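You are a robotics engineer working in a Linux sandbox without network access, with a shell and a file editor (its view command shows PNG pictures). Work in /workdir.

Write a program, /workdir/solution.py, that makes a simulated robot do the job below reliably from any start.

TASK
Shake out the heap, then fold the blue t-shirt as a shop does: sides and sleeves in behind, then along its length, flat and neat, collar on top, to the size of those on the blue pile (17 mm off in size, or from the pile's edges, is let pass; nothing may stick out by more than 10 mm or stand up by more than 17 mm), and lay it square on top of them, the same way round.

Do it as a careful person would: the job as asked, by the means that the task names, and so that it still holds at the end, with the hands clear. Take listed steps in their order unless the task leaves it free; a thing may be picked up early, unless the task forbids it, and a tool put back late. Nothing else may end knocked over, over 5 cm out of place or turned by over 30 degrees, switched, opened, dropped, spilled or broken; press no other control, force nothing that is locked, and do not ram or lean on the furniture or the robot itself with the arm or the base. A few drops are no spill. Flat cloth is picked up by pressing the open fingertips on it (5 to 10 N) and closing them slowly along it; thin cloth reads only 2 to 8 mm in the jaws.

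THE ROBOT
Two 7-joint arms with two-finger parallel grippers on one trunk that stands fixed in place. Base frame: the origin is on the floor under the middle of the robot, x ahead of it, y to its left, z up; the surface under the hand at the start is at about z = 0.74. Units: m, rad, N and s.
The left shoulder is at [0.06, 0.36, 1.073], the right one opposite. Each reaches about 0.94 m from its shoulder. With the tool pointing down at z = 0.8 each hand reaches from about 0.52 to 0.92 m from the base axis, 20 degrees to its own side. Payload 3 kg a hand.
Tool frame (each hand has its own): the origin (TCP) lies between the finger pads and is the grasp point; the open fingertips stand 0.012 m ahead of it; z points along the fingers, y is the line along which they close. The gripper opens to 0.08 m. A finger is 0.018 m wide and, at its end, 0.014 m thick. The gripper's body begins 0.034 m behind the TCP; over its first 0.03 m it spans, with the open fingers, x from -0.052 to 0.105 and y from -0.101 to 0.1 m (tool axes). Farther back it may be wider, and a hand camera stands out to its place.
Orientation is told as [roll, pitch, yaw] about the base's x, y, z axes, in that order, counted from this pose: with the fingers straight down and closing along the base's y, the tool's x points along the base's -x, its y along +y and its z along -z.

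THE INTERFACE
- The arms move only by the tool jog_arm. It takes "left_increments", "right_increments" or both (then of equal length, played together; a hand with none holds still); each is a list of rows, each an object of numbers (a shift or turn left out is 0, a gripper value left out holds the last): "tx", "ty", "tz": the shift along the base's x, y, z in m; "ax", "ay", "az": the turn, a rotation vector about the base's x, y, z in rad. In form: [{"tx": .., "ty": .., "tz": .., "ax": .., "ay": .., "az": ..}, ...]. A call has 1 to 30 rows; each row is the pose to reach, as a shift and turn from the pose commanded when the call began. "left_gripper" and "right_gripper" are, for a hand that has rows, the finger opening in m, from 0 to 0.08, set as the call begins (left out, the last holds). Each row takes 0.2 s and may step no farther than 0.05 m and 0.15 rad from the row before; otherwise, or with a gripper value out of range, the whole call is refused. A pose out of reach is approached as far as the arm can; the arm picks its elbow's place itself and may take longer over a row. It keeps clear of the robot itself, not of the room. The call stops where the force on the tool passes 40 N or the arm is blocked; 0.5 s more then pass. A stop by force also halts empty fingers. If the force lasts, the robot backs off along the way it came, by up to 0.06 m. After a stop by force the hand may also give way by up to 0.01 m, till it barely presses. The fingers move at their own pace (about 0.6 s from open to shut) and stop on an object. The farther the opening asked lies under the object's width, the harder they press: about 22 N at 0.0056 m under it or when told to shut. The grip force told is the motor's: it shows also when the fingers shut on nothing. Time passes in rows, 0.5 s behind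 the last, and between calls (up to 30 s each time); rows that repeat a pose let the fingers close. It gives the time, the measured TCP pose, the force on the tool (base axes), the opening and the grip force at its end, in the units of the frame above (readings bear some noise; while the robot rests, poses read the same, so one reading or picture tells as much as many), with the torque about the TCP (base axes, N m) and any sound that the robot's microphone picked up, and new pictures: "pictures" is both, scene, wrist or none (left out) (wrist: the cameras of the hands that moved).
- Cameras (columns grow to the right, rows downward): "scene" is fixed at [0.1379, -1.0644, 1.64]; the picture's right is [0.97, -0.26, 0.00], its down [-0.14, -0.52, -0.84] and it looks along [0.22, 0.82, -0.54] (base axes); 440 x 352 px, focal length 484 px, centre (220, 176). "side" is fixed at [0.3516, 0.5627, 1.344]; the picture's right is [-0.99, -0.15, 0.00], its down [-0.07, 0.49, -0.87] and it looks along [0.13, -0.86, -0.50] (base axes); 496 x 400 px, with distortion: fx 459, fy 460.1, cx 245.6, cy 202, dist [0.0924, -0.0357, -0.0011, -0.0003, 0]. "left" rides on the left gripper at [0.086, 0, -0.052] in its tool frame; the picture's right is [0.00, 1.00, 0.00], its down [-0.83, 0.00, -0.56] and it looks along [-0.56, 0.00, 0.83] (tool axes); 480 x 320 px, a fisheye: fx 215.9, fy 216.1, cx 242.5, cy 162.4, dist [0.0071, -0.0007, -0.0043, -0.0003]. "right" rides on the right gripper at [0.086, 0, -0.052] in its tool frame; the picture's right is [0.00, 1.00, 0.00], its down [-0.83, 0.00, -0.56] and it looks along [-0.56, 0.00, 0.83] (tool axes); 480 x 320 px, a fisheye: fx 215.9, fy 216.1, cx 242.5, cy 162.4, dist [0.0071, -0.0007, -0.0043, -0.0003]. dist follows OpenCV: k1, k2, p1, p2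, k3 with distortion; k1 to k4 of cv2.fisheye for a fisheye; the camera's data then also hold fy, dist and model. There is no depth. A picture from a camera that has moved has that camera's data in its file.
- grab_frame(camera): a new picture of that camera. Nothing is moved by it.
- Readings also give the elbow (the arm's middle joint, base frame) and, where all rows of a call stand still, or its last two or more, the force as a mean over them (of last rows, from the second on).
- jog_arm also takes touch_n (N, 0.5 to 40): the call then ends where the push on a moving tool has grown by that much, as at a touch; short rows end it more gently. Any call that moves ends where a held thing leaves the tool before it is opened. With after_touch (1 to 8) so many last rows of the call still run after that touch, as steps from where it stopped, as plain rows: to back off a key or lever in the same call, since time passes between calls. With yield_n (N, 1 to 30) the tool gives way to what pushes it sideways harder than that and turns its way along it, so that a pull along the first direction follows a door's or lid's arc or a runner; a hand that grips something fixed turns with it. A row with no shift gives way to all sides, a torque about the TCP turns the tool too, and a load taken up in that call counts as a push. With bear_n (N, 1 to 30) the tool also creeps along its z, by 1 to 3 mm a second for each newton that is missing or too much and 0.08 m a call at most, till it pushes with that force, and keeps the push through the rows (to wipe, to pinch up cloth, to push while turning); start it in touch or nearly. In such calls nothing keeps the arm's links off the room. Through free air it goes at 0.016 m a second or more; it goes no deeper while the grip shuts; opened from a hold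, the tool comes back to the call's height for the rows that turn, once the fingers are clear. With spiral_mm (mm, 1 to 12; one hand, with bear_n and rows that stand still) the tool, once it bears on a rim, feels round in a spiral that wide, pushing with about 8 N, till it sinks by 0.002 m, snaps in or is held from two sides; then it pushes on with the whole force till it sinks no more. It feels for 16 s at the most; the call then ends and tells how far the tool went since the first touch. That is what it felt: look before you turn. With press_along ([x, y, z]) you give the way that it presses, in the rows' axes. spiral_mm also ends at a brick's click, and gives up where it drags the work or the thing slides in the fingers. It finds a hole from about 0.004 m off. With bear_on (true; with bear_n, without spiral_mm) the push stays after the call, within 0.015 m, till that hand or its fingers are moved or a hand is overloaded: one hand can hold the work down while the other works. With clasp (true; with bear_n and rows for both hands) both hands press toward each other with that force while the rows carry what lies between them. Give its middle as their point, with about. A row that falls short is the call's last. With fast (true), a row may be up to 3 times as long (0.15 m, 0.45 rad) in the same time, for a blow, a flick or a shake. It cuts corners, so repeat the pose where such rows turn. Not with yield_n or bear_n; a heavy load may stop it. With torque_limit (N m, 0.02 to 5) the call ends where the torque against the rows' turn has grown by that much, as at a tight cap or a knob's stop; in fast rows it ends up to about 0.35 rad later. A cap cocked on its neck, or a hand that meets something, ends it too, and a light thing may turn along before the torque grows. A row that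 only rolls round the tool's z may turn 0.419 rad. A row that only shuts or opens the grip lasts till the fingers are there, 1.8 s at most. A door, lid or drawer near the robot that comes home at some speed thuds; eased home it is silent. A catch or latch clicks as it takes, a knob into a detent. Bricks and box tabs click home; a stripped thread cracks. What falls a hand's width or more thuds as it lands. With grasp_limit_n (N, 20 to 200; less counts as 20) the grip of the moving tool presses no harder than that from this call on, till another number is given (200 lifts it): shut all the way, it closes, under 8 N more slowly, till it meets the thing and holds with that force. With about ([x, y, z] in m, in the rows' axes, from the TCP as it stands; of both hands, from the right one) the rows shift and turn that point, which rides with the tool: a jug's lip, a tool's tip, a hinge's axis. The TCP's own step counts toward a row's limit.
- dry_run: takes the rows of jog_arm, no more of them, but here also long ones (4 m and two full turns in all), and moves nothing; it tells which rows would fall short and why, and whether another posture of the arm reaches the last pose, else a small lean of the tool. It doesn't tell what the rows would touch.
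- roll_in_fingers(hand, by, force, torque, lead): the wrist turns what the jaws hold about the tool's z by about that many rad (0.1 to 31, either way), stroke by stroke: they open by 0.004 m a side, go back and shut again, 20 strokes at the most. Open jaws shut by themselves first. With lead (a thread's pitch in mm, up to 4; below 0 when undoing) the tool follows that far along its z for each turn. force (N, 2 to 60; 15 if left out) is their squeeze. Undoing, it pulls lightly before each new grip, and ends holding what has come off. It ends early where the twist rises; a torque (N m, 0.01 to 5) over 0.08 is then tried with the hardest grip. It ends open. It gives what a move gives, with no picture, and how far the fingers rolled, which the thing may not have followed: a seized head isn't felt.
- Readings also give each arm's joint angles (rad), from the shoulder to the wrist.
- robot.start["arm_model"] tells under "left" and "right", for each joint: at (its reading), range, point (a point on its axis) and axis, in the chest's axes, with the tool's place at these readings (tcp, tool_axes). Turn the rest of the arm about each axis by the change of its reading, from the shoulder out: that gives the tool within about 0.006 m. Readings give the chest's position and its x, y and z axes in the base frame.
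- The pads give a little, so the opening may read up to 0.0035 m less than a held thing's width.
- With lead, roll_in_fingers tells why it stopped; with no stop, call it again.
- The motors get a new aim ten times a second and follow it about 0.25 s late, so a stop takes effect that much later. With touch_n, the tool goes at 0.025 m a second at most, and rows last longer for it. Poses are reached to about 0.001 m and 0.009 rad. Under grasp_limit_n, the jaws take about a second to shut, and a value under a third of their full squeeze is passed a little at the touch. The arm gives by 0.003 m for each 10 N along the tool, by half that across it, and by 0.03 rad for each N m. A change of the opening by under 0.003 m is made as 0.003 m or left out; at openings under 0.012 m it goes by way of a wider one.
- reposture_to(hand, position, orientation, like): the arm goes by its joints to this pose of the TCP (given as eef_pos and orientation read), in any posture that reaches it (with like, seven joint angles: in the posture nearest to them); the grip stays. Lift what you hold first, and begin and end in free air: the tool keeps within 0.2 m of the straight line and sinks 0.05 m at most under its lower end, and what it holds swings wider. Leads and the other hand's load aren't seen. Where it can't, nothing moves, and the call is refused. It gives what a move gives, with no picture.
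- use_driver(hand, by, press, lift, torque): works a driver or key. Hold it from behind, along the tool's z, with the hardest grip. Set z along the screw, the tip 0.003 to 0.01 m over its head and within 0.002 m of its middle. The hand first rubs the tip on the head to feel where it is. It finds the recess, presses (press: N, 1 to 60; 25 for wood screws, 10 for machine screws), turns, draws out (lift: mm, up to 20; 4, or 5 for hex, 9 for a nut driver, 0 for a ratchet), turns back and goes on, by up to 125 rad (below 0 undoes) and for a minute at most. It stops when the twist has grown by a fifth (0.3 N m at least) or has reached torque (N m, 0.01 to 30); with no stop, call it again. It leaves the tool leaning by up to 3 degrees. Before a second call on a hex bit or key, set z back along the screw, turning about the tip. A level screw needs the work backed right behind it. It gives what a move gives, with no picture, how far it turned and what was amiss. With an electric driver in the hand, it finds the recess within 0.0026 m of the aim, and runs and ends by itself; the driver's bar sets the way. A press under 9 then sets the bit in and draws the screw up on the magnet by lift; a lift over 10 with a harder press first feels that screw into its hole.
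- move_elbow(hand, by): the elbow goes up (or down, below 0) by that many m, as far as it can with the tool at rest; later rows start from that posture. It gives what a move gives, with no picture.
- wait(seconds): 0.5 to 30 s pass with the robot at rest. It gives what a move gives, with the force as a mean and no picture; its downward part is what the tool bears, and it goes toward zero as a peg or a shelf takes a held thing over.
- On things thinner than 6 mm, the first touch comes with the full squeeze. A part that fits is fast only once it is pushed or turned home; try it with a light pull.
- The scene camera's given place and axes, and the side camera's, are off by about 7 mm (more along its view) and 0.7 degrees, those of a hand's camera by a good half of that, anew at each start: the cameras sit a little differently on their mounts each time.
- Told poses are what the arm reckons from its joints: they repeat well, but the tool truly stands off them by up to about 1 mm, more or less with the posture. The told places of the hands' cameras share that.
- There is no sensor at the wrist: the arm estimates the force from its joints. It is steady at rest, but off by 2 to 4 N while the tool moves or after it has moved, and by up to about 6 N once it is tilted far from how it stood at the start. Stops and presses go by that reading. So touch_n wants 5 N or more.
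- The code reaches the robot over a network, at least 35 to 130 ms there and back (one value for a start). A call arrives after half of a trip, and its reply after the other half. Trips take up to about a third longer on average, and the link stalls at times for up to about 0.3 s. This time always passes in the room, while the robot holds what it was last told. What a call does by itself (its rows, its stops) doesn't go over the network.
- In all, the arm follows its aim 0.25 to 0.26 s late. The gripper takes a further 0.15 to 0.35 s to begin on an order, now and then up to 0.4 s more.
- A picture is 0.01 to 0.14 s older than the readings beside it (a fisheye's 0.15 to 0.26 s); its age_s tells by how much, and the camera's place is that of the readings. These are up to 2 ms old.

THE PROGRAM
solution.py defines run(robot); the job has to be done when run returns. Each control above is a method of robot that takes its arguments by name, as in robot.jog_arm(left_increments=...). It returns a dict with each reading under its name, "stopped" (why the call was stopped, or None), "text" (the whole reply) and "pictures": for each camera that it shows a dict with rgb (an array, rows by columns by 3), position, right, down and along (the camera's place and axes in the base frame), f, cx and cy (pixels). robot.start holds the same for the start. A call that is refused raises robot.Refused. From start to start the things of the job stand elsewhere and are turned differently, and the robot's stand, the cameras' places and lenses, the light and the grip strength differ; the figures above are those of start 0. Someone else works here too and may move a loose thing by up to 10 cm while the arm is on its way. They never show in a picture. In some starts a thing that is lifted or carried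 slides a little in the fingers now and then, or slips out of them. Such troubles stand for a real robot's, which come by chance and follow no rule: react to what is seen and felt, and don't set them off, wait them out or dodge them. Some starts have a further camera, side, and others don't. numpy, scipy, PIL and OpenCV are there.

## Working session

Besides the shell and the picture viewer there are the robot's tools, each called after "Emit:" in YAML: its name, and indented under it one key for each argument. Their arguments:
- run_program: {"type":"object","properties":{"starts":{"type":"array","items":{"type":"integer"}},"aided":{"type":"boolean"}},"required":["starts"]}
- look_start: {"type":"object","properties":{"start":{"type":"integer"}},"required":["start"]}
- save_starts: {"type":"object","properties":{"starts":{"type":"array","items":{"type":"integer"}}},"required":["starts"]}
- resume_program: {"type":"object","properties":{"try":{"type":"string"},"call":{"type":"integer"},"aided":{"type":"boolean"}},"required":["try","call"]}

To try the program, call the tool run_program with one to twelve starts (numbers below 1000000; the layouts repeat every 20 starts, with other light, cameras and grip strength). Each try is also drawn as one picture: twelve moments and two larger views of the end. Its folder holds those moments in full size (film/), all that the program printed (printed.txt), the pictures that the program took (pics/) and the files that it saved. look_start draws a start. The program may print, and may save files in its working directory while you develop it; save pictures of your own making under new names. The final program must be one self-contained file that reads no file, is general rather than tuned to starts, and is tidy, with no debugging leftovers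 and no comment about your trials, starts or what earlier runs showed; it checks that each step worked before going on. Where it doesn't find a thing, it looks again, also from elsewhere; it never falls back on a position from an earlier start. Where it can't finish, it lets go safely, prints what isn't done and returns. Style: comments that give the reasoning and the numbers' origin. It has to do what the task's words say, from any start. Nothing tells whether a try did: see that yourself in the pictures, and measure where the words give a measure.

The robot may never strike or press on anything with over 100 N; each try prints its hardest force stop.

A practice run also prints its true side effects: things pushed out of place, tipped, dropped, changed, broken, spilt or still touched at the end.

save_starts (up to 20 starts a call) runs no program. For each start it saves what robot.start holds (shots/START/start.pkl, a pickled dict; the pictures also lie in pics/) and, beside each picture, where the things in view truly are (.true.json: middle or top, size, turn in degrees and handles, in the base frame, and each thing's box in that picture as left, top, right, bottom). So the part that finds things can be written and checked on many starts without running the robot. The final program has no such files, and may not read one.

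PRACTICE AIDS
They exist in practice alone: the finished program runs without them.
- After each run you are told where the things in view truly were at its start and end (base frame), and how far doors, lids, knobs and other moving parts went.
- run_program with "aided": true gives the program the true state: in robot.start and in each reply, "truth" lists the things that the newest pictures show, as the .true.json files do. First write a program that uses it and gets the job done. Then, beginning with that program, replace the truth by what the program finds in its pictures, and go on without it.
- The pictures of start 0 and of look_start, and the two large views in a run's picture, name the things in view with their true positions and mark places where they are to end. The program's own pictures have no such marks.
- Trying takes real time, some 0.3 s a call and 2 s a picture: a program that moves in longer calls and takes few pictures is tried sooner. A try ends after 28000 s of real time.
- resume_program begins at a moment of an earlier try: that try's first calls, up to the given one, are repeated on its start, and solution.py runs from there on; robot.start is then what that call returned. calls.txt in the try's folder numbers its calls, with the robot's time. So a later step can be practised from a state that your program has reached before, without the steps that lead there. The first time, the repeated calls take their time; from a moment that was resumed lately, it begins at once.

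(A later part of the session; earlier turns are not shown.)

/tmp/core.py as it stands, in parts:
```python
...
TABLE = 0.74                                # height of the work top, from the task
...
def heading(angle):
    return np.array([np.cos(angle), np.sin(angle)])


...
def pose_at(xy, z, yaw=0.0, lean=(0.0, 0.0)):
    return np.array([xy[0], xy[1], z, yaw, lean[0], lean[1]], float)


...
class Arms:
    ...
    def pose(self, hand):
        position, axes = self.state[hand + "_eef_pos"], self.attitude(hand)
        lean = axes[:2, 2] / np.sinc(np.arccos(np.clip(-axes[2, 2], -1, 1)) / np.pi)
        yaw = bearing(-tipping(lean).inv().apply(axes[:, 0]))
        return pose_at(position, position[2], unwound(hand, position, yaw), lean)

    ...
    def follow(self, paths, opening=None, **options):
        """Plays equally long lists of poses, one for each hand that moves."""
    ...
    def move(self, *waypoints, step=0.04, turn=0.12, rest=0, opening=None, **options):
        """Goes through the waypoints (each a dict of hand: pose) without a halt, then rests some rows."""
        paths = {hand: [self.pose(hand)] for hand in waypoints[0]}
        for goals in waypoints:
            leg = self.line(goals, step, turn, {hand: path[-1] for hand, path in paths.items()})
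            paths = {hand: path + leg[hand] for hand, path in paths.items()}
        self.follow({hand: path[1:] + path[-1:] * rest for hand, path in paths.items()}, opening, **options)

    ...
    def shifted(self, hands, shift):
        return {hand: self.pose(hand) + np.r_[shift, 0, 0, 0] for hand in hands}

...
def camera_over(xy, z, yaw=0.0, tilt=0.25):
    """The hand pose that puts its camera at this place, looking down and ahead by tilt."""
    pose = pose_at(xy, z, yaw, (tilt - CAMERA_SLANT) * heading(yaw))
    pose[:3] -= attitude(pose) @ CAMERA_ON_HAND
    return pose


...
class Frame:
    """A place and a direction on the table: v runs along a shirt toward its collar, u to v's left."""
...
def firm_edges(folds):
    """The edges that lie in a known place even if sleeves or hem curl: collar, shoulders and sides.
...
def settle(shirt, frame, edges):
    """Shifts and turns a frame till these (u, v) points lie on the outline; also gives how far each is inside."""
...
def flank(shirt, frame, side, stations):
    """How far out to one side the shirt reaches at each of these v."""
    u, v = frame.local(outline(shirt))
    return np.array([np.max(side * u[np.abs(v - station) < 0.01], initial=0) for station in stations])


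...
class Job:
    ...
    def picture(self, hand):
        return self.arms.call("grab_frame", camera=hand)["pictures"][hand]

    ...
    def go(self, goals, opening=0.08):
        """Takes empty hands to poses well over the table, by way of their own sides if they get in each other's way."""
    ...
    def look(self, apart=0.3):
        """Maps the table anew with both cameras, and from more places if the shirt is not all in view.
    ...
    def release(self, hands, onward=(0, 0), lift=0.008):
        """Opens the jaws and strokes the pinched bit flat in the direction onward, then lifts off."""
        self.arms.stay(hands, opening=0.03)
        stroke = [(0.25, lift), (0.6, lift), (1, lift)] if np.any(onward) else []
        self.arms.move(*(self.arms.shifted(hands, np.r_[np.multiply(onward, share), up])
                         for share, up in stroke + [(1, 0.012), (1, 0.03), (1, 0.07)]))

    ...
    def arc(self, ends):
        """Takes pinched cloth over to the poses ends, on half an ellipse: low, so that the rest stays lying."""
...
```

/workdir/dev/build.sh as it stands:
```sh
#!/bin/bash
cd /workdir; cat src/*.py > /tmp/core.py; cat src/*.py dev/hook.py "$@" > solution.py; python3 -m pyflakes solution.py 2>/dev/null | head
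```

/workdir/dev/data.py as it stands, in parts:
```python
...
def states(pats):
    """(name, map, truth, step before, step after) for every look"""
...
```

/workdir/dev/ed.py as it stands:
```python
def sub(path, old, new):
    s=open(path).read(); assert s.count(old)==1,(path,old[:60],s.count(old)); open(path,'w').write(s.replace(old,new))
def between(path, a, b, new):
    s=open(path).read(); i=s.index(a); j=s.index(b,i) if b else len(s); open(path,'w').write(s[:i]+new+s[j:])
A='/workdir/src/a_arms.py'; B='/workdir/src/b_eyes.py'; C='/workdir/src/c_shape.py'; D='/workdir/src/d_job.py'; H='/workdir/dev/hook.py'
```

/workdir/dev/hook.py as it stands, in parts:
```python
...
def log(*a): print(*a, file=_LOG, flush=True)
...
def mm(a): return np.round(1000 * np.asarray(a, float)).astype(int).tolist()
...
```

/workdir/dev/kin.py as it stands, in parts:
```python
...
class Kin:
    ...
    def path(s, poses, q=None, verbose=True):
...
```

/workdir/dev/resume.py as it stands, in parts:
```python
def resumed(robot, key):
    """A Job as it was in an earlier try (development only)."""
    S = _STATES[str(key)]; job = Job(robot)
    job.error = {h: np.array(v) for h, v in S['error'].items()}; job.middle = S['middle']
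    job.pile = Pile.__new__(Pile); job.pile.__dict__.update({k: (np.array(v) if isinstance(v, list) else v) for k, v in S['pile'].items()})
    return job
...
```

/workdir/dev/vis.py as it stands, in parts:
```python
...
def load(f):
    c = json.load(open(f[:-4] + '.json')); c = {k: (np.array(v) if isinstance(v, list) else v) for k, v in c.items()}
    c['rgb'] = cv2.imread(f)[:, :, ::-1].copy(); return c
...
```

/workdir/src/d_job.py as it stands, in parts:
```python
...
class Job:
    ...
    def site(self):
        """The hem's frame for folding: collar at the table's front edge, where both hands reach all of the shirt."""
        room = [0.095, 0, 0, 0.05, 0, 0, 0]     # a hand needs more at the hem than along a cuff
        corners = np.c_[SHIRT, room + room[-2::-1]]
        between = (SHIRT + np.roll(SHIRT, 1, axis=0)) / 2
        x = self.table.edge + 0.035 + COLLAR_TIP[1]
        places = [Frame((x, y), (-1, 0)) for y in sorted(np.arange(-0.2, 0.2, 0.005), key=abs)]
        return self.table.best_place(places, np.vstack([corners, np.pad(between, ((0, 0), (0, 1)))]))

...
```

View /workdir/view/m.png

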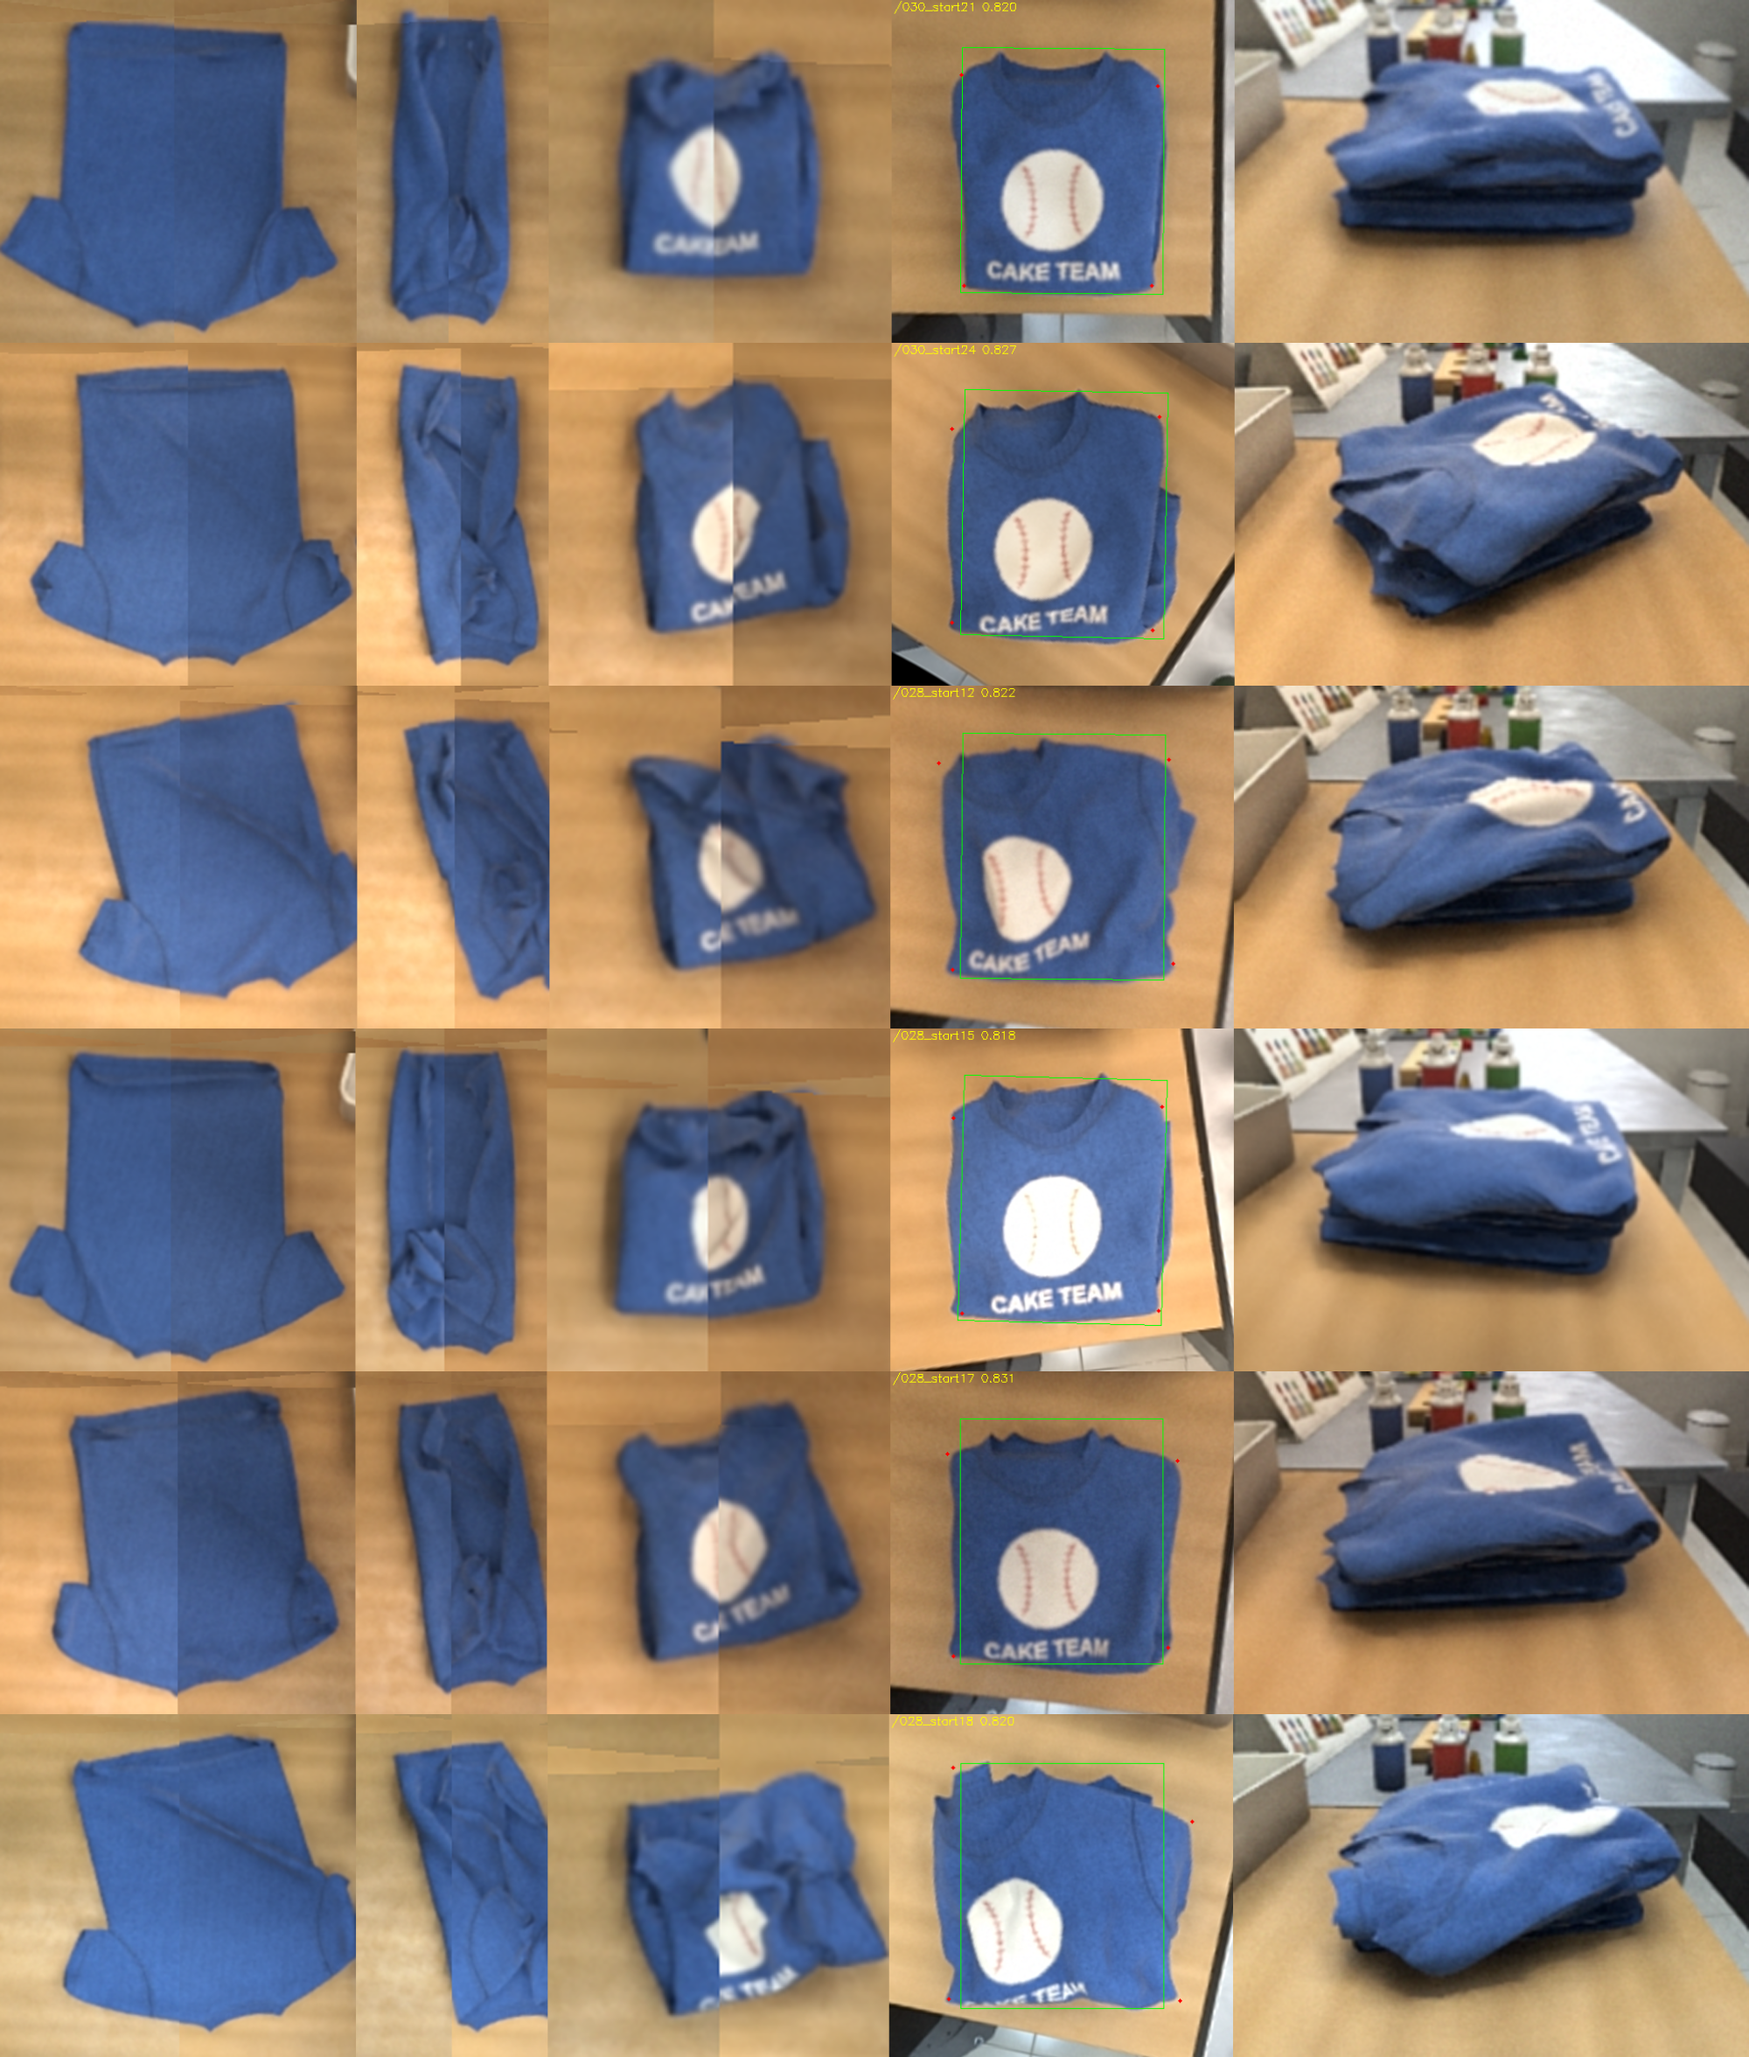

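```bash
cd /workdir; for s in 030_start21 030_start24 028_start15 028_start17; do echo == $s; grep -E "FRAME|FLANK|OVER|STRIP|FOLD |push_in|EMBLEM" runs/$s/log.txt | cut -c1-190; done
```

```text
== 030_start21
    FRAME 125 [782, 39] -2.1 
    FLANK 1 [158, 159, 158, 159, 160, 159, 160, 161, 207, 222, 243, 239, 180, 129]
    FLANK -1 [161, 162, 159, 160, 160, 161, 162, 163, 208, 223, 245, 243, 190, 129]
    OVER tip [151, 1] home [151, 1] line 98 end [46, 29] yaw off 30
    FRAME 139 [790, 37] -1.8 [1]
    FLANK 1 [83, 90, 101, 114, 127, 134, 141, 148, 203, 224, 239, 227, 178, 129]
    FLANK -1 [159, 158, 155, 157, 157, 159, 160, 162, 209, 224, 249, 239, 188, 131]
>>> push_in at call 139 t=253.4 1
    OVER tip [239, 318] home [243, 326] line 99 end [-44, 336] yaw off 0
    FRAME 153 [792, 38] -1.5 [1]
    FLANK 1 [78, 79, 80, 83, 83, 84, 83, 86, 87, 89, 90, 93, 91, 84]
    FLANK -1 [158, 157, 155, 156, 157, 160, 161, 162, 210, 227, 250, 244, 191, 130]
    OVER tip [-146, -6] home [-146, -6] line 96 end [-40, 19] yaw off 0
    FRAME 167 [794, 44] -0.3 [1, -1]
    FLANK 1 [74, 77, 79, 81, 83, 83, 85, 86, 88, 90, 90, 90, 88, 80]
    FLANK -1 [84, 89, 95, 107, 121, 131, 143, 150, 210, 234, 246, 218, 172, 126]
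>>> push_in at call 167 t=299.2 -1
[169] press<push_in<fold_side  t=303.6 real=2537 L[0.494, 0.246, 0.759, 1.569, -0.0, -0.005] w=0.0252 F=[-2.2, -0.2, 1.6] 
[170] press<push_in<fold_side  t=305.0 real=2552 L[0.494, 0.246, 0.756, 1.567, 0.002, -0.004] w=0.0252 F=[-1.5, 0.2, 1.5] 
[171] push_in<fold_side<fold_sides  t=306.6 real=2568 L[0.495, 0.198, 0.755, 1.567, 0.002, -0.004] w=0.0252 F=[-0.2, 0.0, 3.4] 
[172] push_in<fold_side<fold_sides  t=307.6 real=2574 L[0.494, 0.198, 0.824, 1.569, 0.002, -0.003] w=0.0252 F=[-0.2, 0.5, -1.1] 
    FRAME 179 [793, 43] -0.4 [1, -1]
    FLANK 1 [75, 78, 80, 82, 84, 84, 85, 87, 87, 89, 89, 90, 90, 82]
    FLANK -1 [85, 88, 96, 108, 120, 130, 135, 143, 179, 201, 213, 181, 144, 106]
    OVER tip [-213, 305] home [-250, 325] line 97 end [40, 334] yaw off -30
    FRAME 193 [793, 43] -0.5 [1, -1]
    FLANK 1 [73, 77, 78, 80, 82, 85, 85, 87, 87, 90, 90, 90, 88, 80]
    FLANK -1 [71, 73, 72, 76, 80, 82, 81, 83, 81, 80, 82, 82, 84, 82]
    STRIP [793, 41] width 170 [150, 150, 154, 158, 162, 166, 166, 166, 168, 168, 168, 166, 170, 172, 172, 172, 172]
    FOLD [603, 39] 0.4 width 183 at v [3, 190]
    EMBLEM 0 [3, -31] [2, -31]
    EMBLEM 0.02 [10, -27] [2, -31]
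== 030_start24
    FRAME 109 [737, 43] 2.5 
    FLANK 1 [148, 155, 156, 155, 155, 156, 157, 159, 197, 212, 223, 226, 197, 137]
    FLANK -1 [158, 157, 155, 156, 156, 155, 158, 159, 209, 230, 237, 228, 200, 131]
    OVER tip [142, 9] home [142, 9] line 97 end [47, 35] yaw off 0
    FRAME 120 [737, 37] 2.1 [1]
    FLANK 1 [90, 101, 112, 125, 132, 139, 144, 151, 200, 229, 246, 233, 192, 135]
    FLANK -1 [158, 157, 156, 155, 158, 159, 160, 162, 211, 232, 240, 232, 206, 141]
>>> push_in at call 120 t=218.5 1
    OVER tip [246, 315] home [226, 339] line 98 end [-29, 351] yaw off -30
    FRAME 131 [736, 35] 2.5 [1]
    FLANK 1 [76, 81, 81, 79, 78, 75, 69, 73, 78, 83, 88, 92, 93, 90]
    FLANK -1 [156, 156, 156, 157, 158, 158, 160, 161, 210, 230, 238, 230, 197, 130]
    OVER tip [-155, 1] home [-155, 1] line 99 end [-41, 26] yaw off 0
    FRAME 142 [736, 42] 3.5 [1, -1]
    FLANK 1 [75, 80, 81, 79, 77, 75, 70, 75, 79, 83, 88, 92, 93, 89]
    FLANK -1 [85, 91, 95, 105, 118, 130, 142, 148, 212, 232, 228, 220, 176, 122]
>>> push_in at call 142 t=260.4 -1
[144] press<push_in<fold_side  t=265.3 real=2087 L[0.42, 0.21, 0.759, 1.372, -0.003, 0.006] w=0.0251 F=[1.6, -0.5, 0.4] 
[145] press<push_in<fold_side  t=266.7 real=2095 L[0.42, 0.209, 0.755, 1.372, -0.003, 0.006] w=0.0251 F=[0.4, -1.5, 3.0] 
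[146] push_in<fold_side<fold_sides  t=267.9 real=2102 L[0.421, 0.194, 0.754, 1.374, -0.001, 0.006] w=0.0251 F=[-0.3, 0.7, 5.8] 
[147] push_in<fold_side<fold_sides  t=268.9 real=2108 L[0.421, 0.194, 0.822, 1.372, -0.003, 0.007] w=0.0251 F=[1.5, 1.2, -0.6] 
    FRAME 151 [736, 42] 3.6 [1, -1]
    FLANK 1 [75, 80, 81, 79, 79, 75, 71, 74, 80, 84, 88, 91, 92, 90]
    FLANK -1 [85, 91, 97, 105, 119, 131, 141, 148, 206, 226, 221, 213, 171, 119]
    OVER tip [-218, 320] home [-237, 310] line 100 end [38, 318] yaw off -15
    FRAME 162 [738, 41] 3.1 [1, -1]
    FLANK 1 [74, 79, 80, 78, 78, 77, 71, 75, 80, 84, 88, 92, 93, 90]
    FLANK -1 [88, 92, 95, 95, 92, 93, 91, 85, 83, 80, 80, 78, 75, 69]
    STRIP [737, 55] width 165 [173, 176, 174, 171, 171, 171, 167, 161, 156, 159, 163, 164, 165, 167, 169, 169, 166]
    FOLD [550, 19] 10.9 width 196 at v [15, 189]
    EMBLEM 0 [0, -31] [2, -32]
    EMBLEM 0.02 [19, -32] [2, -32]
== 028_start15
    FRAME 238 [744, 40] -1.2 
    FLANK 1 [148, 155, 155, 156, 157, 157, 160, 162, 209, 228, 246, 249, 203, 148]
    FLANK -1 [156, 158, 157, 156, 158, 157, 158, 158, 205, 220, 234, 238, 181, 132]
    OVER line 96 yaw off 30
    FRAME 249 [750, 32] -2.0 [1]
    FLANK 1 [77, 86, 95, 102, 119, 128, 137, 146, 207, 230, 247, 232, 187, 144]
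    FLANK -1 [157, 159, 158, 157, 158, 157, 158, 159, 205, 220, 235, 239, 184, 137]
    OVER line 102 yaw off 0
    FRAME 260 [752, 33] -1.7 [1]
    FLANK 1 [73, 78, 81, 84, 89, 89, 89, 89, 90, 91, 92, 93, 94, 95]
    FLANK -1 [157, 158, 158, 157, 158, 157, 158, 159, 206, 221, 236, 240, 185, 138]
    OVER line 95 yaw off 0
    FRAME 271 [752, 36] -1.4 [1, -1]
    FLANK 1 [70, 77, 80, 84, 87, 90, 89, 89, 90, 91, 92, 90, 91, 92]
    FLANK -1 [82, 85, 94, 106, 117, 126, 133, 141, 204, 227, 233, 208, 169, 125]
    OVER line 101 yaw off -15
    FRAME 282 [754, 34] -1.7 [1, -1]
    FLANK 1 [69, 75, 80, 85, 88, 89, 90, 91, 90, 91, 92, 90, 89, 90]
    FLANK -1 [82, 87, 90, 91, 94, 94, 95, 95, 95, 97, 99, 102, 101, 96]
    FRAME 291 [753, 35] -0.9 [1, -1]
    FLANK 1 [71, 76, 80, 84, 89, 89, 90, 90, 91, 91, 90, 90, 90, 89]
    FLANK -1 [81, 85, 90, 92, 93, 95, 95, 96, 94, 95, 95, 100, 98, 89]
    FRAME 300 [754, 37] -0.0 [1, -1]
    FLANK 1 [71, 77, 81, 85, 87, 89, 89, 89, 89, 89, 89, 91, 89, 87]
    FLANK -1 [81, 85, 91, 93, 95, 95, 95, 95, 95, 95, 93, 99, 97, 87]
    FRAME 309 [754, 36] -0.1 [1, -1]
    FLANK 1 [70, 76, 82, 84, 88, 88, 90, 90, 90, 90, 91, 91, 91, 89]
    FLANK -1 [82, 86, 92, 94, 96, 96, 96, 96, 96, 94, 92, 97, 93, 83]
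    STRIP [754, 41] width 186 [158, 168, 174, 178, 180, 184, 184, 186, 186, 186, 186, 186, 182, 184, 182, 186, 188, 184]
    FOLD [558, 35] 3.5 width 193 at v [5, 196]
    EMBLEM 0 [1, -32] [2, -32]
    EMBLEM 0.02 [10, -25] [2, -32]
== 028_start17
    FRAME 147 [754, 54] 2.3 
    FLANK 1 [141, 147, 153, 156, 155, 154, 155, 154, 154, 167, 173, 176, 178, 142]
    FLANK -1 [155, 156, 155, 154, 155, 155, 154, 155, 194, 191, 195, 196, 175, 116]
    FRAME 155 [746, 49] 14.3 []
    FLANK 1 [143, 145, 150, 152, 153, 155, 156, 160, 168, 188, 197, 200, 196, 141]
    FLANK -1 [154, 156, 155, 153, 153, 153, 153, 154, 202, 217, 220, 205, 174, 119]
    FRAME 162 [745, 52] 9.3 []
    FLANK 1 [149, 153, 158, 159, 159, 159, 157, 156, 156, 176, 185, 187, 186, 139]
    FLANK -1 [153, 155, 154, 154, 156, 159, 160, 161, 211, 222, 227, 221, 183, 123]
    OVER line 96 yaw off 0
    FRAME 173 [753, 42] 7.2 [1]
    FLANK 1 [82, 93, 101, 109, 118, 126, 134, 145, 153, 173, 184, 188, 184, 140]
    FLANK -1 [156, 155, 157, 157, 157, 158, 160, 161, 206, 218, 225, 221, 197, 142]
    OVER line 102 yaw off 0
    FRAME 184 [751, 41] 7.5 [1]
    FLANK 1 [81, 90, 94, 95, 96, 94, 93, 97, 98, 99, 101, 103, 104, 103]
    FLANK -1 [158, 157, 158, 158, 157, 158, 159, 160, 207, 218, 226, 220, 190, 131]
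    FRAME 193 [749, 41] 7.3 [1]
    FLANK 1 [81, 90, 94, 95, 96, 94, 93, 97, 96, 95, 95, 96, 97, 96]
    FLANK -1 [159, 157, 158, 158, 158, 158, 159, 159, 206, 218, 224, 219, 189, 128]
    FRAME 202 [750, 40] 7.3 [1]
    FLANK 1 [79, 89, 94, 96, 96, 94, 93, 97, 96, 95, 95, 95, 97, 96]
    FLANK -1 [157, 157, 158, 158, 157, 158, 159, 159, 206, 218, 224, 218, 191, 132]
    FRAME 211 [749, 40] 7.0 [1]
    FLANK 1 [80, 89, 93, 95, 96, 94, 93, 97, 97, 96, 96, 95, 98, 95]
    FLANK -1 [159, 158, 158, 158, 158, 158, 159, 159, 205, 217, 223, 218, 189, 130]
    OVER line 89 yaw off 0
    FRAME 222 [748, 56] 10.0 [1, -1]
    FLANK 1 [78, 89, 93, 95, 96, 96, 95, 99, 99, 97, 97, 96, 98, 96]
    FLANK -1 [69, 74, 79, 87, 104, 122, 135, 189, 206, 219, 216, 197, 157, 114]
    OVER line 95 yaw off 0
    FRAME 233 [748, 56] 10.0 [1, -1]
    FLANK 1 [78, 88, 93, 95, 97, 96, 95, 99, 97, 97, 97, 96, 97, 95]
    FLANK -1 [69, 74, 80, 80, 79, 79, 78, 78, 81, 84, 86, 87, 87, 86]
    STRIP [750, 47] width 182 [158, 165, 172, 174, 175, 176, 175, 174, 173, 177, 178, 178, 179, 182, 183, 183, 184, 184]
    FOLD [570, 10] 11.6 width 203 at v [6, 183]
    EMBLEM 0 [4, -30] [2, -31]
    EMBLEM 0.02 [14, -33] [2, -31]
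```

```bash
cd /workdir; for s in 030_start21 030_start24 028_start15 028_start17; do echo == $s; python3 - <<E
import json,re
L=open('runs/$s/log.txt').read(); L=L[L.rindex('>>> fold_side',0,L.rindex('>>> fold_side'))-3000:]
top=None
for l in L.split('\n'):
    if 'TRUTH' in l:
        o=json.loads(l.split('TRUTH')[1])
        if o['name']=='blue t-shirt': top=o
    if l.startswith(('>>>','    OVER')): print(l[:60])
    if l.startswith('=== look') or 'EMBLEM' in l: print('   ',l[:30], {k:v for k,v in top.items() if k in('top','size','middle')})
E
done; grep -m3 TRUTH runs/030_start21/log.txt; sed -n '/\[14[0-9]\]/p' runs/030_start21/log.txt | cut -c1-200
```

```text
== 030_start21
    === look at call 125 area=0.14 {}
>>> fold_sides at call 125 t=230.8
>>> fold_side at call 125 t=230.8
    OVER tip [151, 1] home [151, 1] line 98 end [46, 29] yaw
    === look at call 139 area=0.13 {}
>>> push_in at call 139 t=253.4 1
    OVER tip [239, 318] home [243, 326] line 99 end [-44, 33
    === look at call 153 area=0.11 {}
>>> fold_side at call 153 t=276.4
    OVER tip [-146, -6] home [-146, -6] line 96 end [-40, 19
    === look at call 167 area=0.09 {}
>>> push_in at call 167 t=299.2 -1
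    === look at call 179 area=0.09 {}
    OVER tip [-213, 305] home [-250, 325] line 97 end [40, 3
    === look at call 193 area=0.07 {}
>>> fold_length at call 193 t=332.0
    === look at call 207 area=0.03 {}
>>> stack at call 207 t=357.9
>>> measure_pile at call 207 t=357.9
        EMBLEM 0 [3, -31] [2, -31] {}
>>> inspect_stack at call 219 t=387.0
        EMBLEM 0.02 [10, -27] [2,  {}
== 030_start24
    === look at call 109 area=0.14 {}
>>> fold_sides at call 109 t=196.5
>>> fold_side at call 109 t=196.5
    OVER tip [142, 9] home [142, 9] line 97 end [47, 35] yaw
    === look at call 120 area=0.13 {}
>>> push_in at call 120 t=218.5 1
    OVER tip [246, 315] home [226, 339] line 98 end [-29, 35
    === look at call 131 area=0.10 {}
>>> fold_side at call 131 t=239.1
    OVER tip [-155, 1] home [-155, 1] line 99 end [-41, 26] 
    === look at call 142 area=0.09 {}
>>> push_in at call 142 t=260.4 -1
    === look at call 151 area=0.09 {}
    OVER tip [-218, 320] home [-237, 310] line 100 end [38, 
    === look at call 162 area=0.06 {}
>>> fold_length at call 162 t=292.7
    === look at call 177 area=0.03 {}
>>> stack at call 177 t=317.6
>>> measure_pile at call 177 t=317.6
        EMBLEM 0 [0, -31] [2, -32] {}
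>>> inspect_stack at call 189 t=347.1
        EMBLEM 0.02 [19, -32] [2,  {}
== 028_start15
    === look at call 238 area=0.14 {}
>>> fold_sides at call 238 t=455.1
>>> fold_side at call 238 t=455.1
    OVER line 96 yaw off 30
    === look at call 249 area=0.13 {}
    OVER line 102 yaw off 0
    === look at call 260 area=0.11 {}
>>> fold_side at call 260 t=498.3
    OVER line 95 yaw off 0
    === look at call 271 area=0.09 {}
    OVER line 101 yaw off -15
    === look at call 282 area=0.07 {}
>>> draw_in at call 282 t=540.2 -1 [350, 102, 11]
    === look at call 291 area=0.07 {}
>>> draw_in at call 291 t=551.5 -1 [350, 100, 9]
    === look at call 300 area=0.07 {}
>>> draw_in at call 300 t=561.3 -1 [350, 99, 8]
    === look at call 309 area=0.07 {}
>>> fold_length at call 309 t=571.2
    === look at call 320 area=0.03 {}
>>> stack at call 320 t=592.3
>>> measure_pile at call 320 t=592.3
        EMBLEM 0 [1, -32] [2, -32] {}
>>> inspect_stack at call 332 t=617.5
        EMBLEM 0.02 [10, -25] [2,  {}
== 028_start17
>>> open_sleeve at call 155 t=294.7
    === look at call 162 area=0.13 {}
>>> fold_side at call 162 t=305.0
    OVER line 96 yaw off 0
    === look at call 173 area=0.12 {}
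    OVER line 102 yaw off 0
    === look at call 184 area=0.11 {}
>>> draw_in at call 184 t=340.0 1 [370, 104, 12]
    === look at call 193 area=0.11 {}
>>> draw_in at call 193 t=351.3 1 [370, 97, 6]
    === look at call 202 area=0.11 {}
>>> draw_in at call 202 t=361.5 1 [370, 97, 5]
    === look at call 211 area=0.11 {}
>>> fold_side at call 211 t=371.8
    OVER line 89 yaw off 0
    === look at call 222 area=0.09 {}
    OVER line 95 yaw off 0
    === look at call 233 area=0.07 {}
>>> fold_length at call 233 t=415.5
    === look at call 247 area=0.03 {}
>>> stack at call 247 t=439.2
>>> measure_pile at call 247 t=439.2
        EMBLEM 0 [4, -30] [2, -31] {}
>>> inspect_stack at call 259 t=465.7
        EMBLEM 0.02 [14, -33] [2,  {}
   TRUTH {"name": "blue t-shirt", "centre": [0.464, -0.082, 0.776], "corners": [[0.373, -0.045, 0.748], [0.451, -0.175, 0.745], [0.553, -0.135, 0.758], [0.485, 0.015, 0.753]], "top_z": 0.87, "own_corners": [[0.529, -0.083, 0.742], [0.469, -0.088, 0.741], [0.427, 0.013, 0.741], [0.517, -0.158, 0.746]], "lies_open": 0.19, "neck": [0.376, -0.081, 0.75]}
   TRUTH {"name": "folded blue t-shirt", "centre": [0.46, -0.351, 0.771], "size": [0.189, 0.229, 0.021], "yaw": -90.0, "tilt": 0, "foot_top_z": [0.761, 0.782]}
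   TRUTH {"name": "folded blue t-shirt", "centre": [0.47, -0.348, 0.75], "size": [0.189, 0.229, 0.021], "yaw": -93.0, "tilt": 0, "foot_top_z": [0.738, 0.762]}
[140] go<approach<press  t=256.0 real=2184 L[0.45, 0.419, 1.08, 0.002, -0.002, 0.002] w=0.03 F=[-0.3, -0.6, 1.0] R[0.468, -0.178, 0.93, -0.031, 0.003, 0.005] w=0.0302 F=[0.7, 0.8, -1.1] 
[141] press<pinch<fold_over  t=257.6 real=2188 R[0.467, -0.177, 0.759, -0.031, 0.002, -0.003] w=0.0302 F=[1.3, -0.2, 0.7] 
[142] press<pinch<fold_over  t=259.0 real=2198 R[0.467, -0.177, 0.754, -0.031, 0.005, 0.002] w=0.03 F=[-1.0, -1.2, 6.5] 
[143] pinch<fold_over<fold_side  t=264.6 real=2241 R[0.468, -0.177, 0.755, -0.028, 0.002, 0.003] w=0.0032 F=[-0.5, 1.2, 6.8] 
[144] arc<fold_over<fold_side  t=268.4 real=2284 R[0.455, 0.077, 0.771, -0.03, -0.002, 0.0] w=0.0032 F=[0.4, 0.5, -0.6] 
[145] release<fold_over<fold_side  t=269.8 real=2302 R[0.455, 0.077, 0.77, -0.03, -0.002, 0.0] w=0.03 F=[0.4, 0.6, -0.8] 
[146] release<fold_over<fold_side  t=271.8 real=2319 R[0.456, 0.091, 0.841, -0.028, -0.002, 0.0] w=0.03 F=[-0.4, 0.4, -0.8] 
[147] rise<go<look  t=272.6 real=2320 R[0.456, 0.091, 0.929, -0.036, -0.002, -0.002] w=0.03 F=[0.1, 0.2, -0.4] 
[148] go<look<track  t=274.6 real=2323 L[0.595, 0.265, 1.144, 0.002, -0.309, -0.003] w=0.08 F=[-0.3, -0.3, 1.6] R[0.595, -0.174, 1.145, 0.004, -0.312, -0.005] w=0.08 F=[-0.5, 0.5, 0.3] 
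[149] snap left picture<look<track
```

```bash
cd /workdir; cat > dev/tops.py <<'E'
import json,re,sys
for s in sys.argv[1:]:
    L=open('/workdir/runs/%s/log.txt'%s).read()
    if '>>> fold_sides' not in L and '>>> fold_side' not in L: continue
    i=L.rindex('>>> fold_sides') if '>>> fold_sides' in L else L.index('>>> fold_side'); out=[]; top=None
    for l in L[L.rindex('TRUTH {"name": "blue t',0,i):].split('\n'):
        if 'TRUTH' in l:
            o=json.loads(l.split('TRUTH')[1])
            if o['name']=='blue t-shirt': top=round(1000*(o['top_z']-0.74))
        if l.startswith('>>>') and 'measure' not in l: out.append(l.split()[1].replace('fold_',''))
        if l.startswith('    OVER'): out.append('over')
        if l.startswith(('=== look','VIEWS')) or 'EMBLEM 0.02' in l: out.append(str(top))
    print(s,*out)
E
python3 dev/tops.py 030_start21 030_start24 028_start{12,15,17,18,19} 026_start6 027_start6
```

```text
030_start21 19 sides side over 30 push_in over 39 side over 39 push_in 39 over 39 length 59 stack inspect_stack 80 80
030_start24 23 sides side over 26 push_in over 38 side over 37 push_in 37 over 42 length 43 stack inspect_stack 87 87
028_start12 38 sides open_sleeve 29 side over 35 over 37 draw_in 37 draw_in 38 draw_in 38 side over 38 over 41 draw_in 41 draw_in 42 length 70 stack inspect_stack 82 82
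028_start15 26 sides side over 31 over 34 side over 34 over 46 draw_in 43 draw_in 43 draw_in 43 length 68 stack inspect_stack 78 78
028_start17 31 sides open_sleeve 35 open_sleeve 35 side over 36 over 33 draw_in 35 draw_in 35 draw_in 35 side over 33 over 48 length 42 stack inspect_stack 91 91
028_start18 26 sides open_sleeve 29 open_sleeve 29 side over 36 over 38 draw_in 38 draw_in 38 draw_in 38 side over 37 over 41 length 65 stack inspect_stack 80 80
028_start19 39 sides open_sleeve 39 open_sleeve 26 side over 29 over 28 side over 37 over 41 draw_in 42 draw_in 43 draw_in 44 length 61 stack inspect_stack 80 80
026_start6 44 sides open_sleeve 22 side 36 37 side 37 39 length stack 38 38
027_start6 44 sides open_sleeve 20 side over 35 over 47 side over 45 over 45 length stack 41 41
```

```bash
cd /workdir; cat dev/resume.py dev/x7.py dev/xbuild.sh; sed -n '140,147p' runs/030_start21/calls.txt | cut -c1-160; grep -E "ERROR|PILE" runs/030_start21/log.txt | head -2
```

```text
def resumed(robot, key):
    """A Job as it was in an earlier try (development only)."""
    S = _STATES[str(key)]; job = Job(robot)
    job.error = {h: np.array(v) for h, v in S['error'].items()}; job.middle = S['middle']
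    job.pile = Pile.__new__(Pile); job.pile.__dict__.update({k: (np.array(v) if isinstance(v, list) else v) for k, v in S['pile'].items()})
    return job
def open_frame(job):
    job.look(); hem = find_hem(job.table.shirt)
    frame, _ = settle(job.table.shirt, hem[0], firm_edges({}))
    return job.track(frame, {})
def views(job, tag):
    p = job.pile; log('VIEWS', tag, _N[0])
    job.go({'right': camera_over(p.origin + [0.02, 0], 1.1, tilt=0.2), 'left': job.parked('left')}); job.picture('right')
    job.go({'right': pose_at((0.45, -0.5), 1.1)})
    job.go({'left': camera_over(p.origin + [0.0, 0.33], 0.93, -QUARTER, 1.25)}); job.picture('left')
    job.go({'left': job.parked('left')})

def brush(job, frame, side, way, back):
    hand, arms = job.hand_for(frame, side), job.arms
    pose = job.pinch_pose(hand, frame.at(side * 0.125, 0.315), bearing(-side * frame.across), 0.04)
    job.approach({hand: pose}, 0.04)
    arms.move({hand: pose + [0, 0, 0.007, 0, 0, 0]})
    arms.follow({hand: [arms.pose(hand)] * 4}, bear_n=5)
    there = arms.shifted([hand], np.r_[-side * way * frame.across - 0.015 * frame.along, 0])
    home = arms.shifted([hand], (0, 0, 0))
    arms.move(*([there, there, home] if back else [there]), step=0.02, rest=1, bear_n=5)
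    arms.move(arms.shifted([hand], (0, 0, 0.07)))
def show(job, frame):
    job.look()
    for s in (1, -1): log('    FLANK', s, mm(flank(job.table.shirt, frame, s, np.arange(0.01, 0.41, 0.03))))
def run(robot):
    job = resumed(robot, 12)
    job.look(); hem = find_hem(job.table.shirt)
    frame, _ = settle(job.table.shirt, hem[0], firm_edges({}))
    brush(job, frame, 1, 0.12, True); show(job, frame)
    brush(job, frame, -1, 0.12, False); show(job, frame)
    rim = outline(job.table.shirt); side = -1
    cuff = farthest(rim[frame.local(rim)[1] > 0.29], side * frame.across + 0.3 * frame.along)
    hand = job.hand_for(frame, side)
    pose = job.pinch_pose(hand, just_inside(job.table.shirt, cuff), bearing(-side * frame.across), 0.03)
    job.pinch({hand: pose}, 0.03)
    job.arms.move(job.arms.shifted([hand], (0, 0, 0.012)), {hand: np.r_[frame.at(side * 0.22, 0.325), TABLE + 0.024, pose[3:]]}, step=0.02)
    job.release([hand], 0.015 * side * frame.across, lift=0.004)
    show(job, frame)
#!/bin/bash
cd /workdir; (echo -n "_STATES = "; cat dev/states.json; echo) > /tmp/states.py; dev/build.sh /tmp/states.py dev/resume.py "$@"
140 256.0 s jog_arm
141 257.6 s jog_arm
142 259.0 s jog_arm
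143 264.6 s jog_arm
144 268.4 s jog_arm
145 269.8 s jog_arm
146 271.8 s jog_arm
147 272.6 s jog_arm
    ERROR {"left": [0.00188, 0.00065, 0.00051, -0.00097, 0.00257, 0.00093], "right": [0.00221, -0.00093, -0.00271, 0.00018, 0.00635, 0.0037]}
    PILE {"origin": [0.4591, -0.3508], "along": [1.0, 0.0087], "across": [-0.0087, 1.0], "width": 0.1768, "length": 0.2147, "top": 0.7767, "emblem": [0.4275, -0.3492]}
```

```bash
cd /workdir; python3 - <<'E'
import sys,json; sys.path.insert(0,'dev')
from ed import *
sub(D,'room = [0.095, 0, 0, 0.05, 0, 0, 0]     # a hand needs more at the hem than along a cuff','room = [0.095, 0, 0, 0.025, 0, 0, 0]    # a hand needs its half width at the hem; a cuff can be pushed in')
S=json.load(open('dev/states.json')); L=open('runs/030_start21/log.txt').read().split('\n')
S['21']={'error':json.loads([l for l in L if ' ERROR ' in l][0].split('ERROR')[1]),'pile':json.loads([l for l in L if ' PILE ' in l][0].split('PILE')[1]),'middle':0.045}
json.dump(S,open('dev/states.json','w'))
E
cat > dev/x8.py <<'E'

def peek(job, frame, tag):
    job.go({'right': camera_over((0.33, 0.05), 0.9, 0, 0.85)}); job.picture('right'); log('PEEK', tag)
def show(job, frame):
    job.look(); f, _ = settle(job.table.shirt, frame, firm_edges({1: None}))
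    log('    FLANK', 1, mm(flank(job.table.shirt, f, 1, np.arange(0.01, 0.41, 0.03))))
def run(robot):
    job = resumed(robot, 21); arms = job.arms; h = 'right'
    frame = Frame((0.790, 0.037), heading(np.pi - np.radians(1.8))); onward = -frame.across
    end = pose_at((0.455, 0.077), TABLE + 0.033, arms.pose(h)[3])
    job.arc({h: end})
    job.release([h], 0.015 * onward); peek(job, frame, 'base')
    # press with shut jaws on the ridge, then open
    p = end + np.r_[0.005 * onward, 0, 0, 0, 0]
    job.go({h: p + [0, 0, 0.1, 0, 0, 0]}, 0.0); arms.move({h: p + [0, 0, -0.006, 0, 0, 0]})
    arms.follow({h: [arms.pose(h)] * 4}, bear_n=5)
    arms.move(arms.shifted([h], (0, 0, 0.07))); peek(job, frame, 'pressed')
    job.go({h: p + [0, 0, 0.1, 0, 0, 0]}, 0.0); arms.move({h: p + [0, 0, -0.006, 0, 0, 0]})
    arms.follow({h: [arms.pose(h)] * 4}, bear_n=5)
    arms.follow({h: [arms.pose(h)] * 4}, opening=0.04, bear_n=5)
    arms.move(arms.shifted([h], (0, 0, 0.07))); peek(job, frame, 'spread')
    show(job, frame)
E
dev/xbuild.sh dev/x8.py
```

```text
(no output)
```

Emit:
resume_program:
  try: "030_start21"
  call: 143
  aided: true

```text
start 21: the program ran to its end; ended at 299 s after 31 calls; force stops 0; side effects: none; picture: runs/031_start21/film.png
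truly, at the start (base frame, m): blue t-shirt middle [0.464, -0.082, 0.776], its own corners (two of the hem, then the upper outer ends) [[0.529, -0.083, 0.742], [0.469, -0.088, 0.741], [0.427, 0.013, 0.741], [0.517, -0.158, 0.746]], the middle of its top edge [0.376, -0.081, 0.75], 19% lying open; folded blue t-shirt middle [0.46, -0.351, 0.771], turned -90.0 degrees; folded blue t-shirt middle [0.47, -0.348, 0.75], turned -93.0 degrees; small dropper bottle middle [0.358, 0.369, 0.773], turned -115.0 degrees; small dropper bottle middle [0.398, 0.411, 0.773], turned -65.0 degrees
truly, at the end (base frame, m): blue t-shirt middle [0.569, 0.075, 0.746], its own corners (two of the hem, then the upper outer ends) [[0.792, 0.189, 0.758], [0.751, 0.002, 0.766], [0.461, 0.099, 0.753], [0.468, 0.292, 0.748]], the middle of its top edge [0.37, 0.047, 0.742], 75% lying open
```

```bash
cd /workdir; cat > dev/peeks.py <<'E'
import sys,json,glob,cv2,numpy as np,os
rows=[]
for run in sys.argv[1:]:
    d='/workdir/runs/'+run; pics=[p for p in sorted(glob.glob(d+'/pics/*.png')) if not os.path.basename(p).startswith('000')]; k=-1; row=[]
    for l in open(d+'/log.txt'):
        if ' snap ' in l: k+=1
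        if 'TRUTH' in l:
            o=json.loads(l.split('TRUTH')[1])
            if o['name']=='blue t-shirt': T=o
        if l.startswith('PEEK'):
            im=cv2.resize(cv2.imread(pics[k])[10:230,100:400],None,fx=2,fy=2,interpolation=cv2.INTER_CUBIC); t=f"{run[:3]} {l[5:-1]} {round(1000*(T['top_z']-0.74))}"; cv2.putText(im,t,(5,25),0,0.8,(0,255,255),2); rows.append(im); print(t,T['own_corners'][2:])
        if 'FLANK' in l or '!!!' in l or 'STOP' in l: print(l[:200],end='')
while len(rows)%3: rows.append(rows[0]*0)
cv2.imwrite('/workdir/view/m.png',np.vstack([np.hstack(rows[i:i+3]) for i in range(0,len(rows),3)]))
E
python3 dev/peeks.py 031_start21; grep '^\[' runs/031_start21/log.txt | cut -c1-170 | head -30
```

```text
031 base 39 [[0.46, 0.084, 0.762], [0.468, 0.292, 0.748]]
031 pressed 39 [[0.462, 0.086, 0.757], [0.468, 0.292, 0.748]]
031 spread 39 [[0.461, 0.099, 0.753], [0.468, 0.292, 0.748]]
    FLANK 1 [75, 76, 79, 80, 81, 82, 83, 84, 87, 90, 91, 92, 91, 81]
[1] arc  t=268.4 real=1436 R[0.454, 0.077, 0.77, -0.03, -0.002, 0.0] w=0.0032 F=[0.4, 0.8, -0.4] 
[2] release  t=269.6 real=1444 R[0.454, 0.077, 0.77, -0.03, -0.002, 0.0] w=0.03 F=[0.5, 0.8, -0.6] 
[3] release  t=271.6 real=1459 R[0.454, 0.091, 0.84, -0.03, -0.002, 0.0] w=0.03 F=[0.7, 0.7, -0.6] 
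[4] rise<go<peek  t=272.4 real=1460 R[0.455, 0.092, 0.93, -0.03, -0.002, 0.0] w=0.03 F=[-0.8, 0.0, 0.1] 
[5] go<peek  t=274.0 real=1462 R[0.426, 0.05, 0.872, 0.001, 0.257, -0.007] w=0.08 F=[0.1, 0.5, 0.0] 
[6] snap right picture<peek
[7] rise<go  t=275.1 real=1466 R[0.426, 0.05, 0.93, 0.001, 0.256, -0.005] w=0.08 F=[1.3, 0.2, -1.3] 
[8] go  t=276.6 real=1468 R[0.456, 0.082, 0.873, -0.026, 0.002, 0.004] w=0.0 F=[1.1, 0.2, -0.7] 
[9]   t=277.8 real=1471 R[0.456, 0.082, 0.767, -0.026, -0.002, -0.002] w=0.0 F=[0.6, -0.1, -0.2] 
[10]   t=279.2 real=1481 R[0.455, 0.082, 0.759, -0.026, -0.002, 0.0] w=0.0 F=[-0.4, 1.9, 1.0] 
[11]   t=280.3 real=1488 R[0.455, 0.081, 0.828, -0.026, -0.002, 0.0] w=0.0 F=[0.1, 0.5, 0.0] 
[12] rise<go<peek  t=281.5 real=1489 R[0.456, 0.081, 0.93, -0.035, -0.004, -0.003] w=0.0 F=[0.5, 0.9, 0.8] 
[13] go<peek  t=282.5 real=1490 R[0.426, 0.051, 0.872, 0.002, 0.262, 0.003] w=0.0796 F=[0.1, 0.4, -0.6] 
[14] snap right picture<peek
[15] rise<go  t=283.4 real=1493 R[0.426, 0.051, 0.93, 0.002, 0.26, 0.003] w=0.0796 F=[0.0, 0.6, -1.3] 
[16] go  t=284.9 real=1494 R[0.456, 0.081, 0.873, -0.026, -0.0, -0.002] w=0.0 F=[1.2, -0.4, -0.7] 
[17]   t=286.1 real=1497 R[0.455, 0.082, 0.767, -0.026, 0.0, 0.0] w=0.0 F=[0.4, 0.7, 0.9] 
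[18]   t=287.5 real=1505 R[0.455, 0.082, 0.761, -0.026, -0.0, -0.002] w=0.0 F=[0.3, -0.4, 0.4] 
[19]   t=289.3 real=1514 R[0.455, 0.082, 0.757, -0.026, 0.002, -0.002] w=0.04 F=[-1.0, 0.0, 3.2] 
[20]   t=290.3 real=1517 R[0.455, 0.082, 0.825, -0.026, 0.002, -0.002] w=0.04 F=[0.5, 1.1, 0.1] 
[21] rise<go<peek  t=291.3 real=1518 R[0.455, 0.082, 0.93, -0.025, 0.001, -0.0] w=0.04 F=[0.6, 1.0, -1.1] 
[22] go<peek  t=292.4 real=1519 R[0.426, 0.05, 0.872, -0.008, 0.253, 0.001] w=0.08 F=[1.6, 1.1, -2.0] 
[23] snap right picture<peek
[24] rise<go<look  t=293.4 real=1521 R[0.426, 0.05, 0.93, -0.008, 0.251, 0.001] w=0.08 F=[0.1, 0.4, -1.7] 
[25] go<look<show  t=295.3 real=1523 L[0.566, 0.345, 1.144, -0.004, -0.311, -0.006] w=0.0796 F=[-0.9, -1.1, -0.5] R[0.565, -0.254, 1.144, 0.007, -0.304, -0.004] w=0.08 F=
[26] straighten_elbow<look<show reposture_to t=296.8 real=1524 R[0.566, -0.254, 1.144, 0.007, -0.304, -0.004] w=0.08 F=[-1.6, 1.6, 1.3] 
[27] snap left picture<look<show
[28] snap right picture<look<show
[29] go<look<show  t=298.5 real=1528 L[0.586, 0.264, 1.17, 0.003, -0.0, 0.004] w=0.0796 F=[-1.1, 1.2, 0.1] R[0.586, -0.175, 1.169, 0.005, 0.005, 0.0] w=0.08 F=[1.1, 0.7, 
[30] snap left picture<look<show
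```

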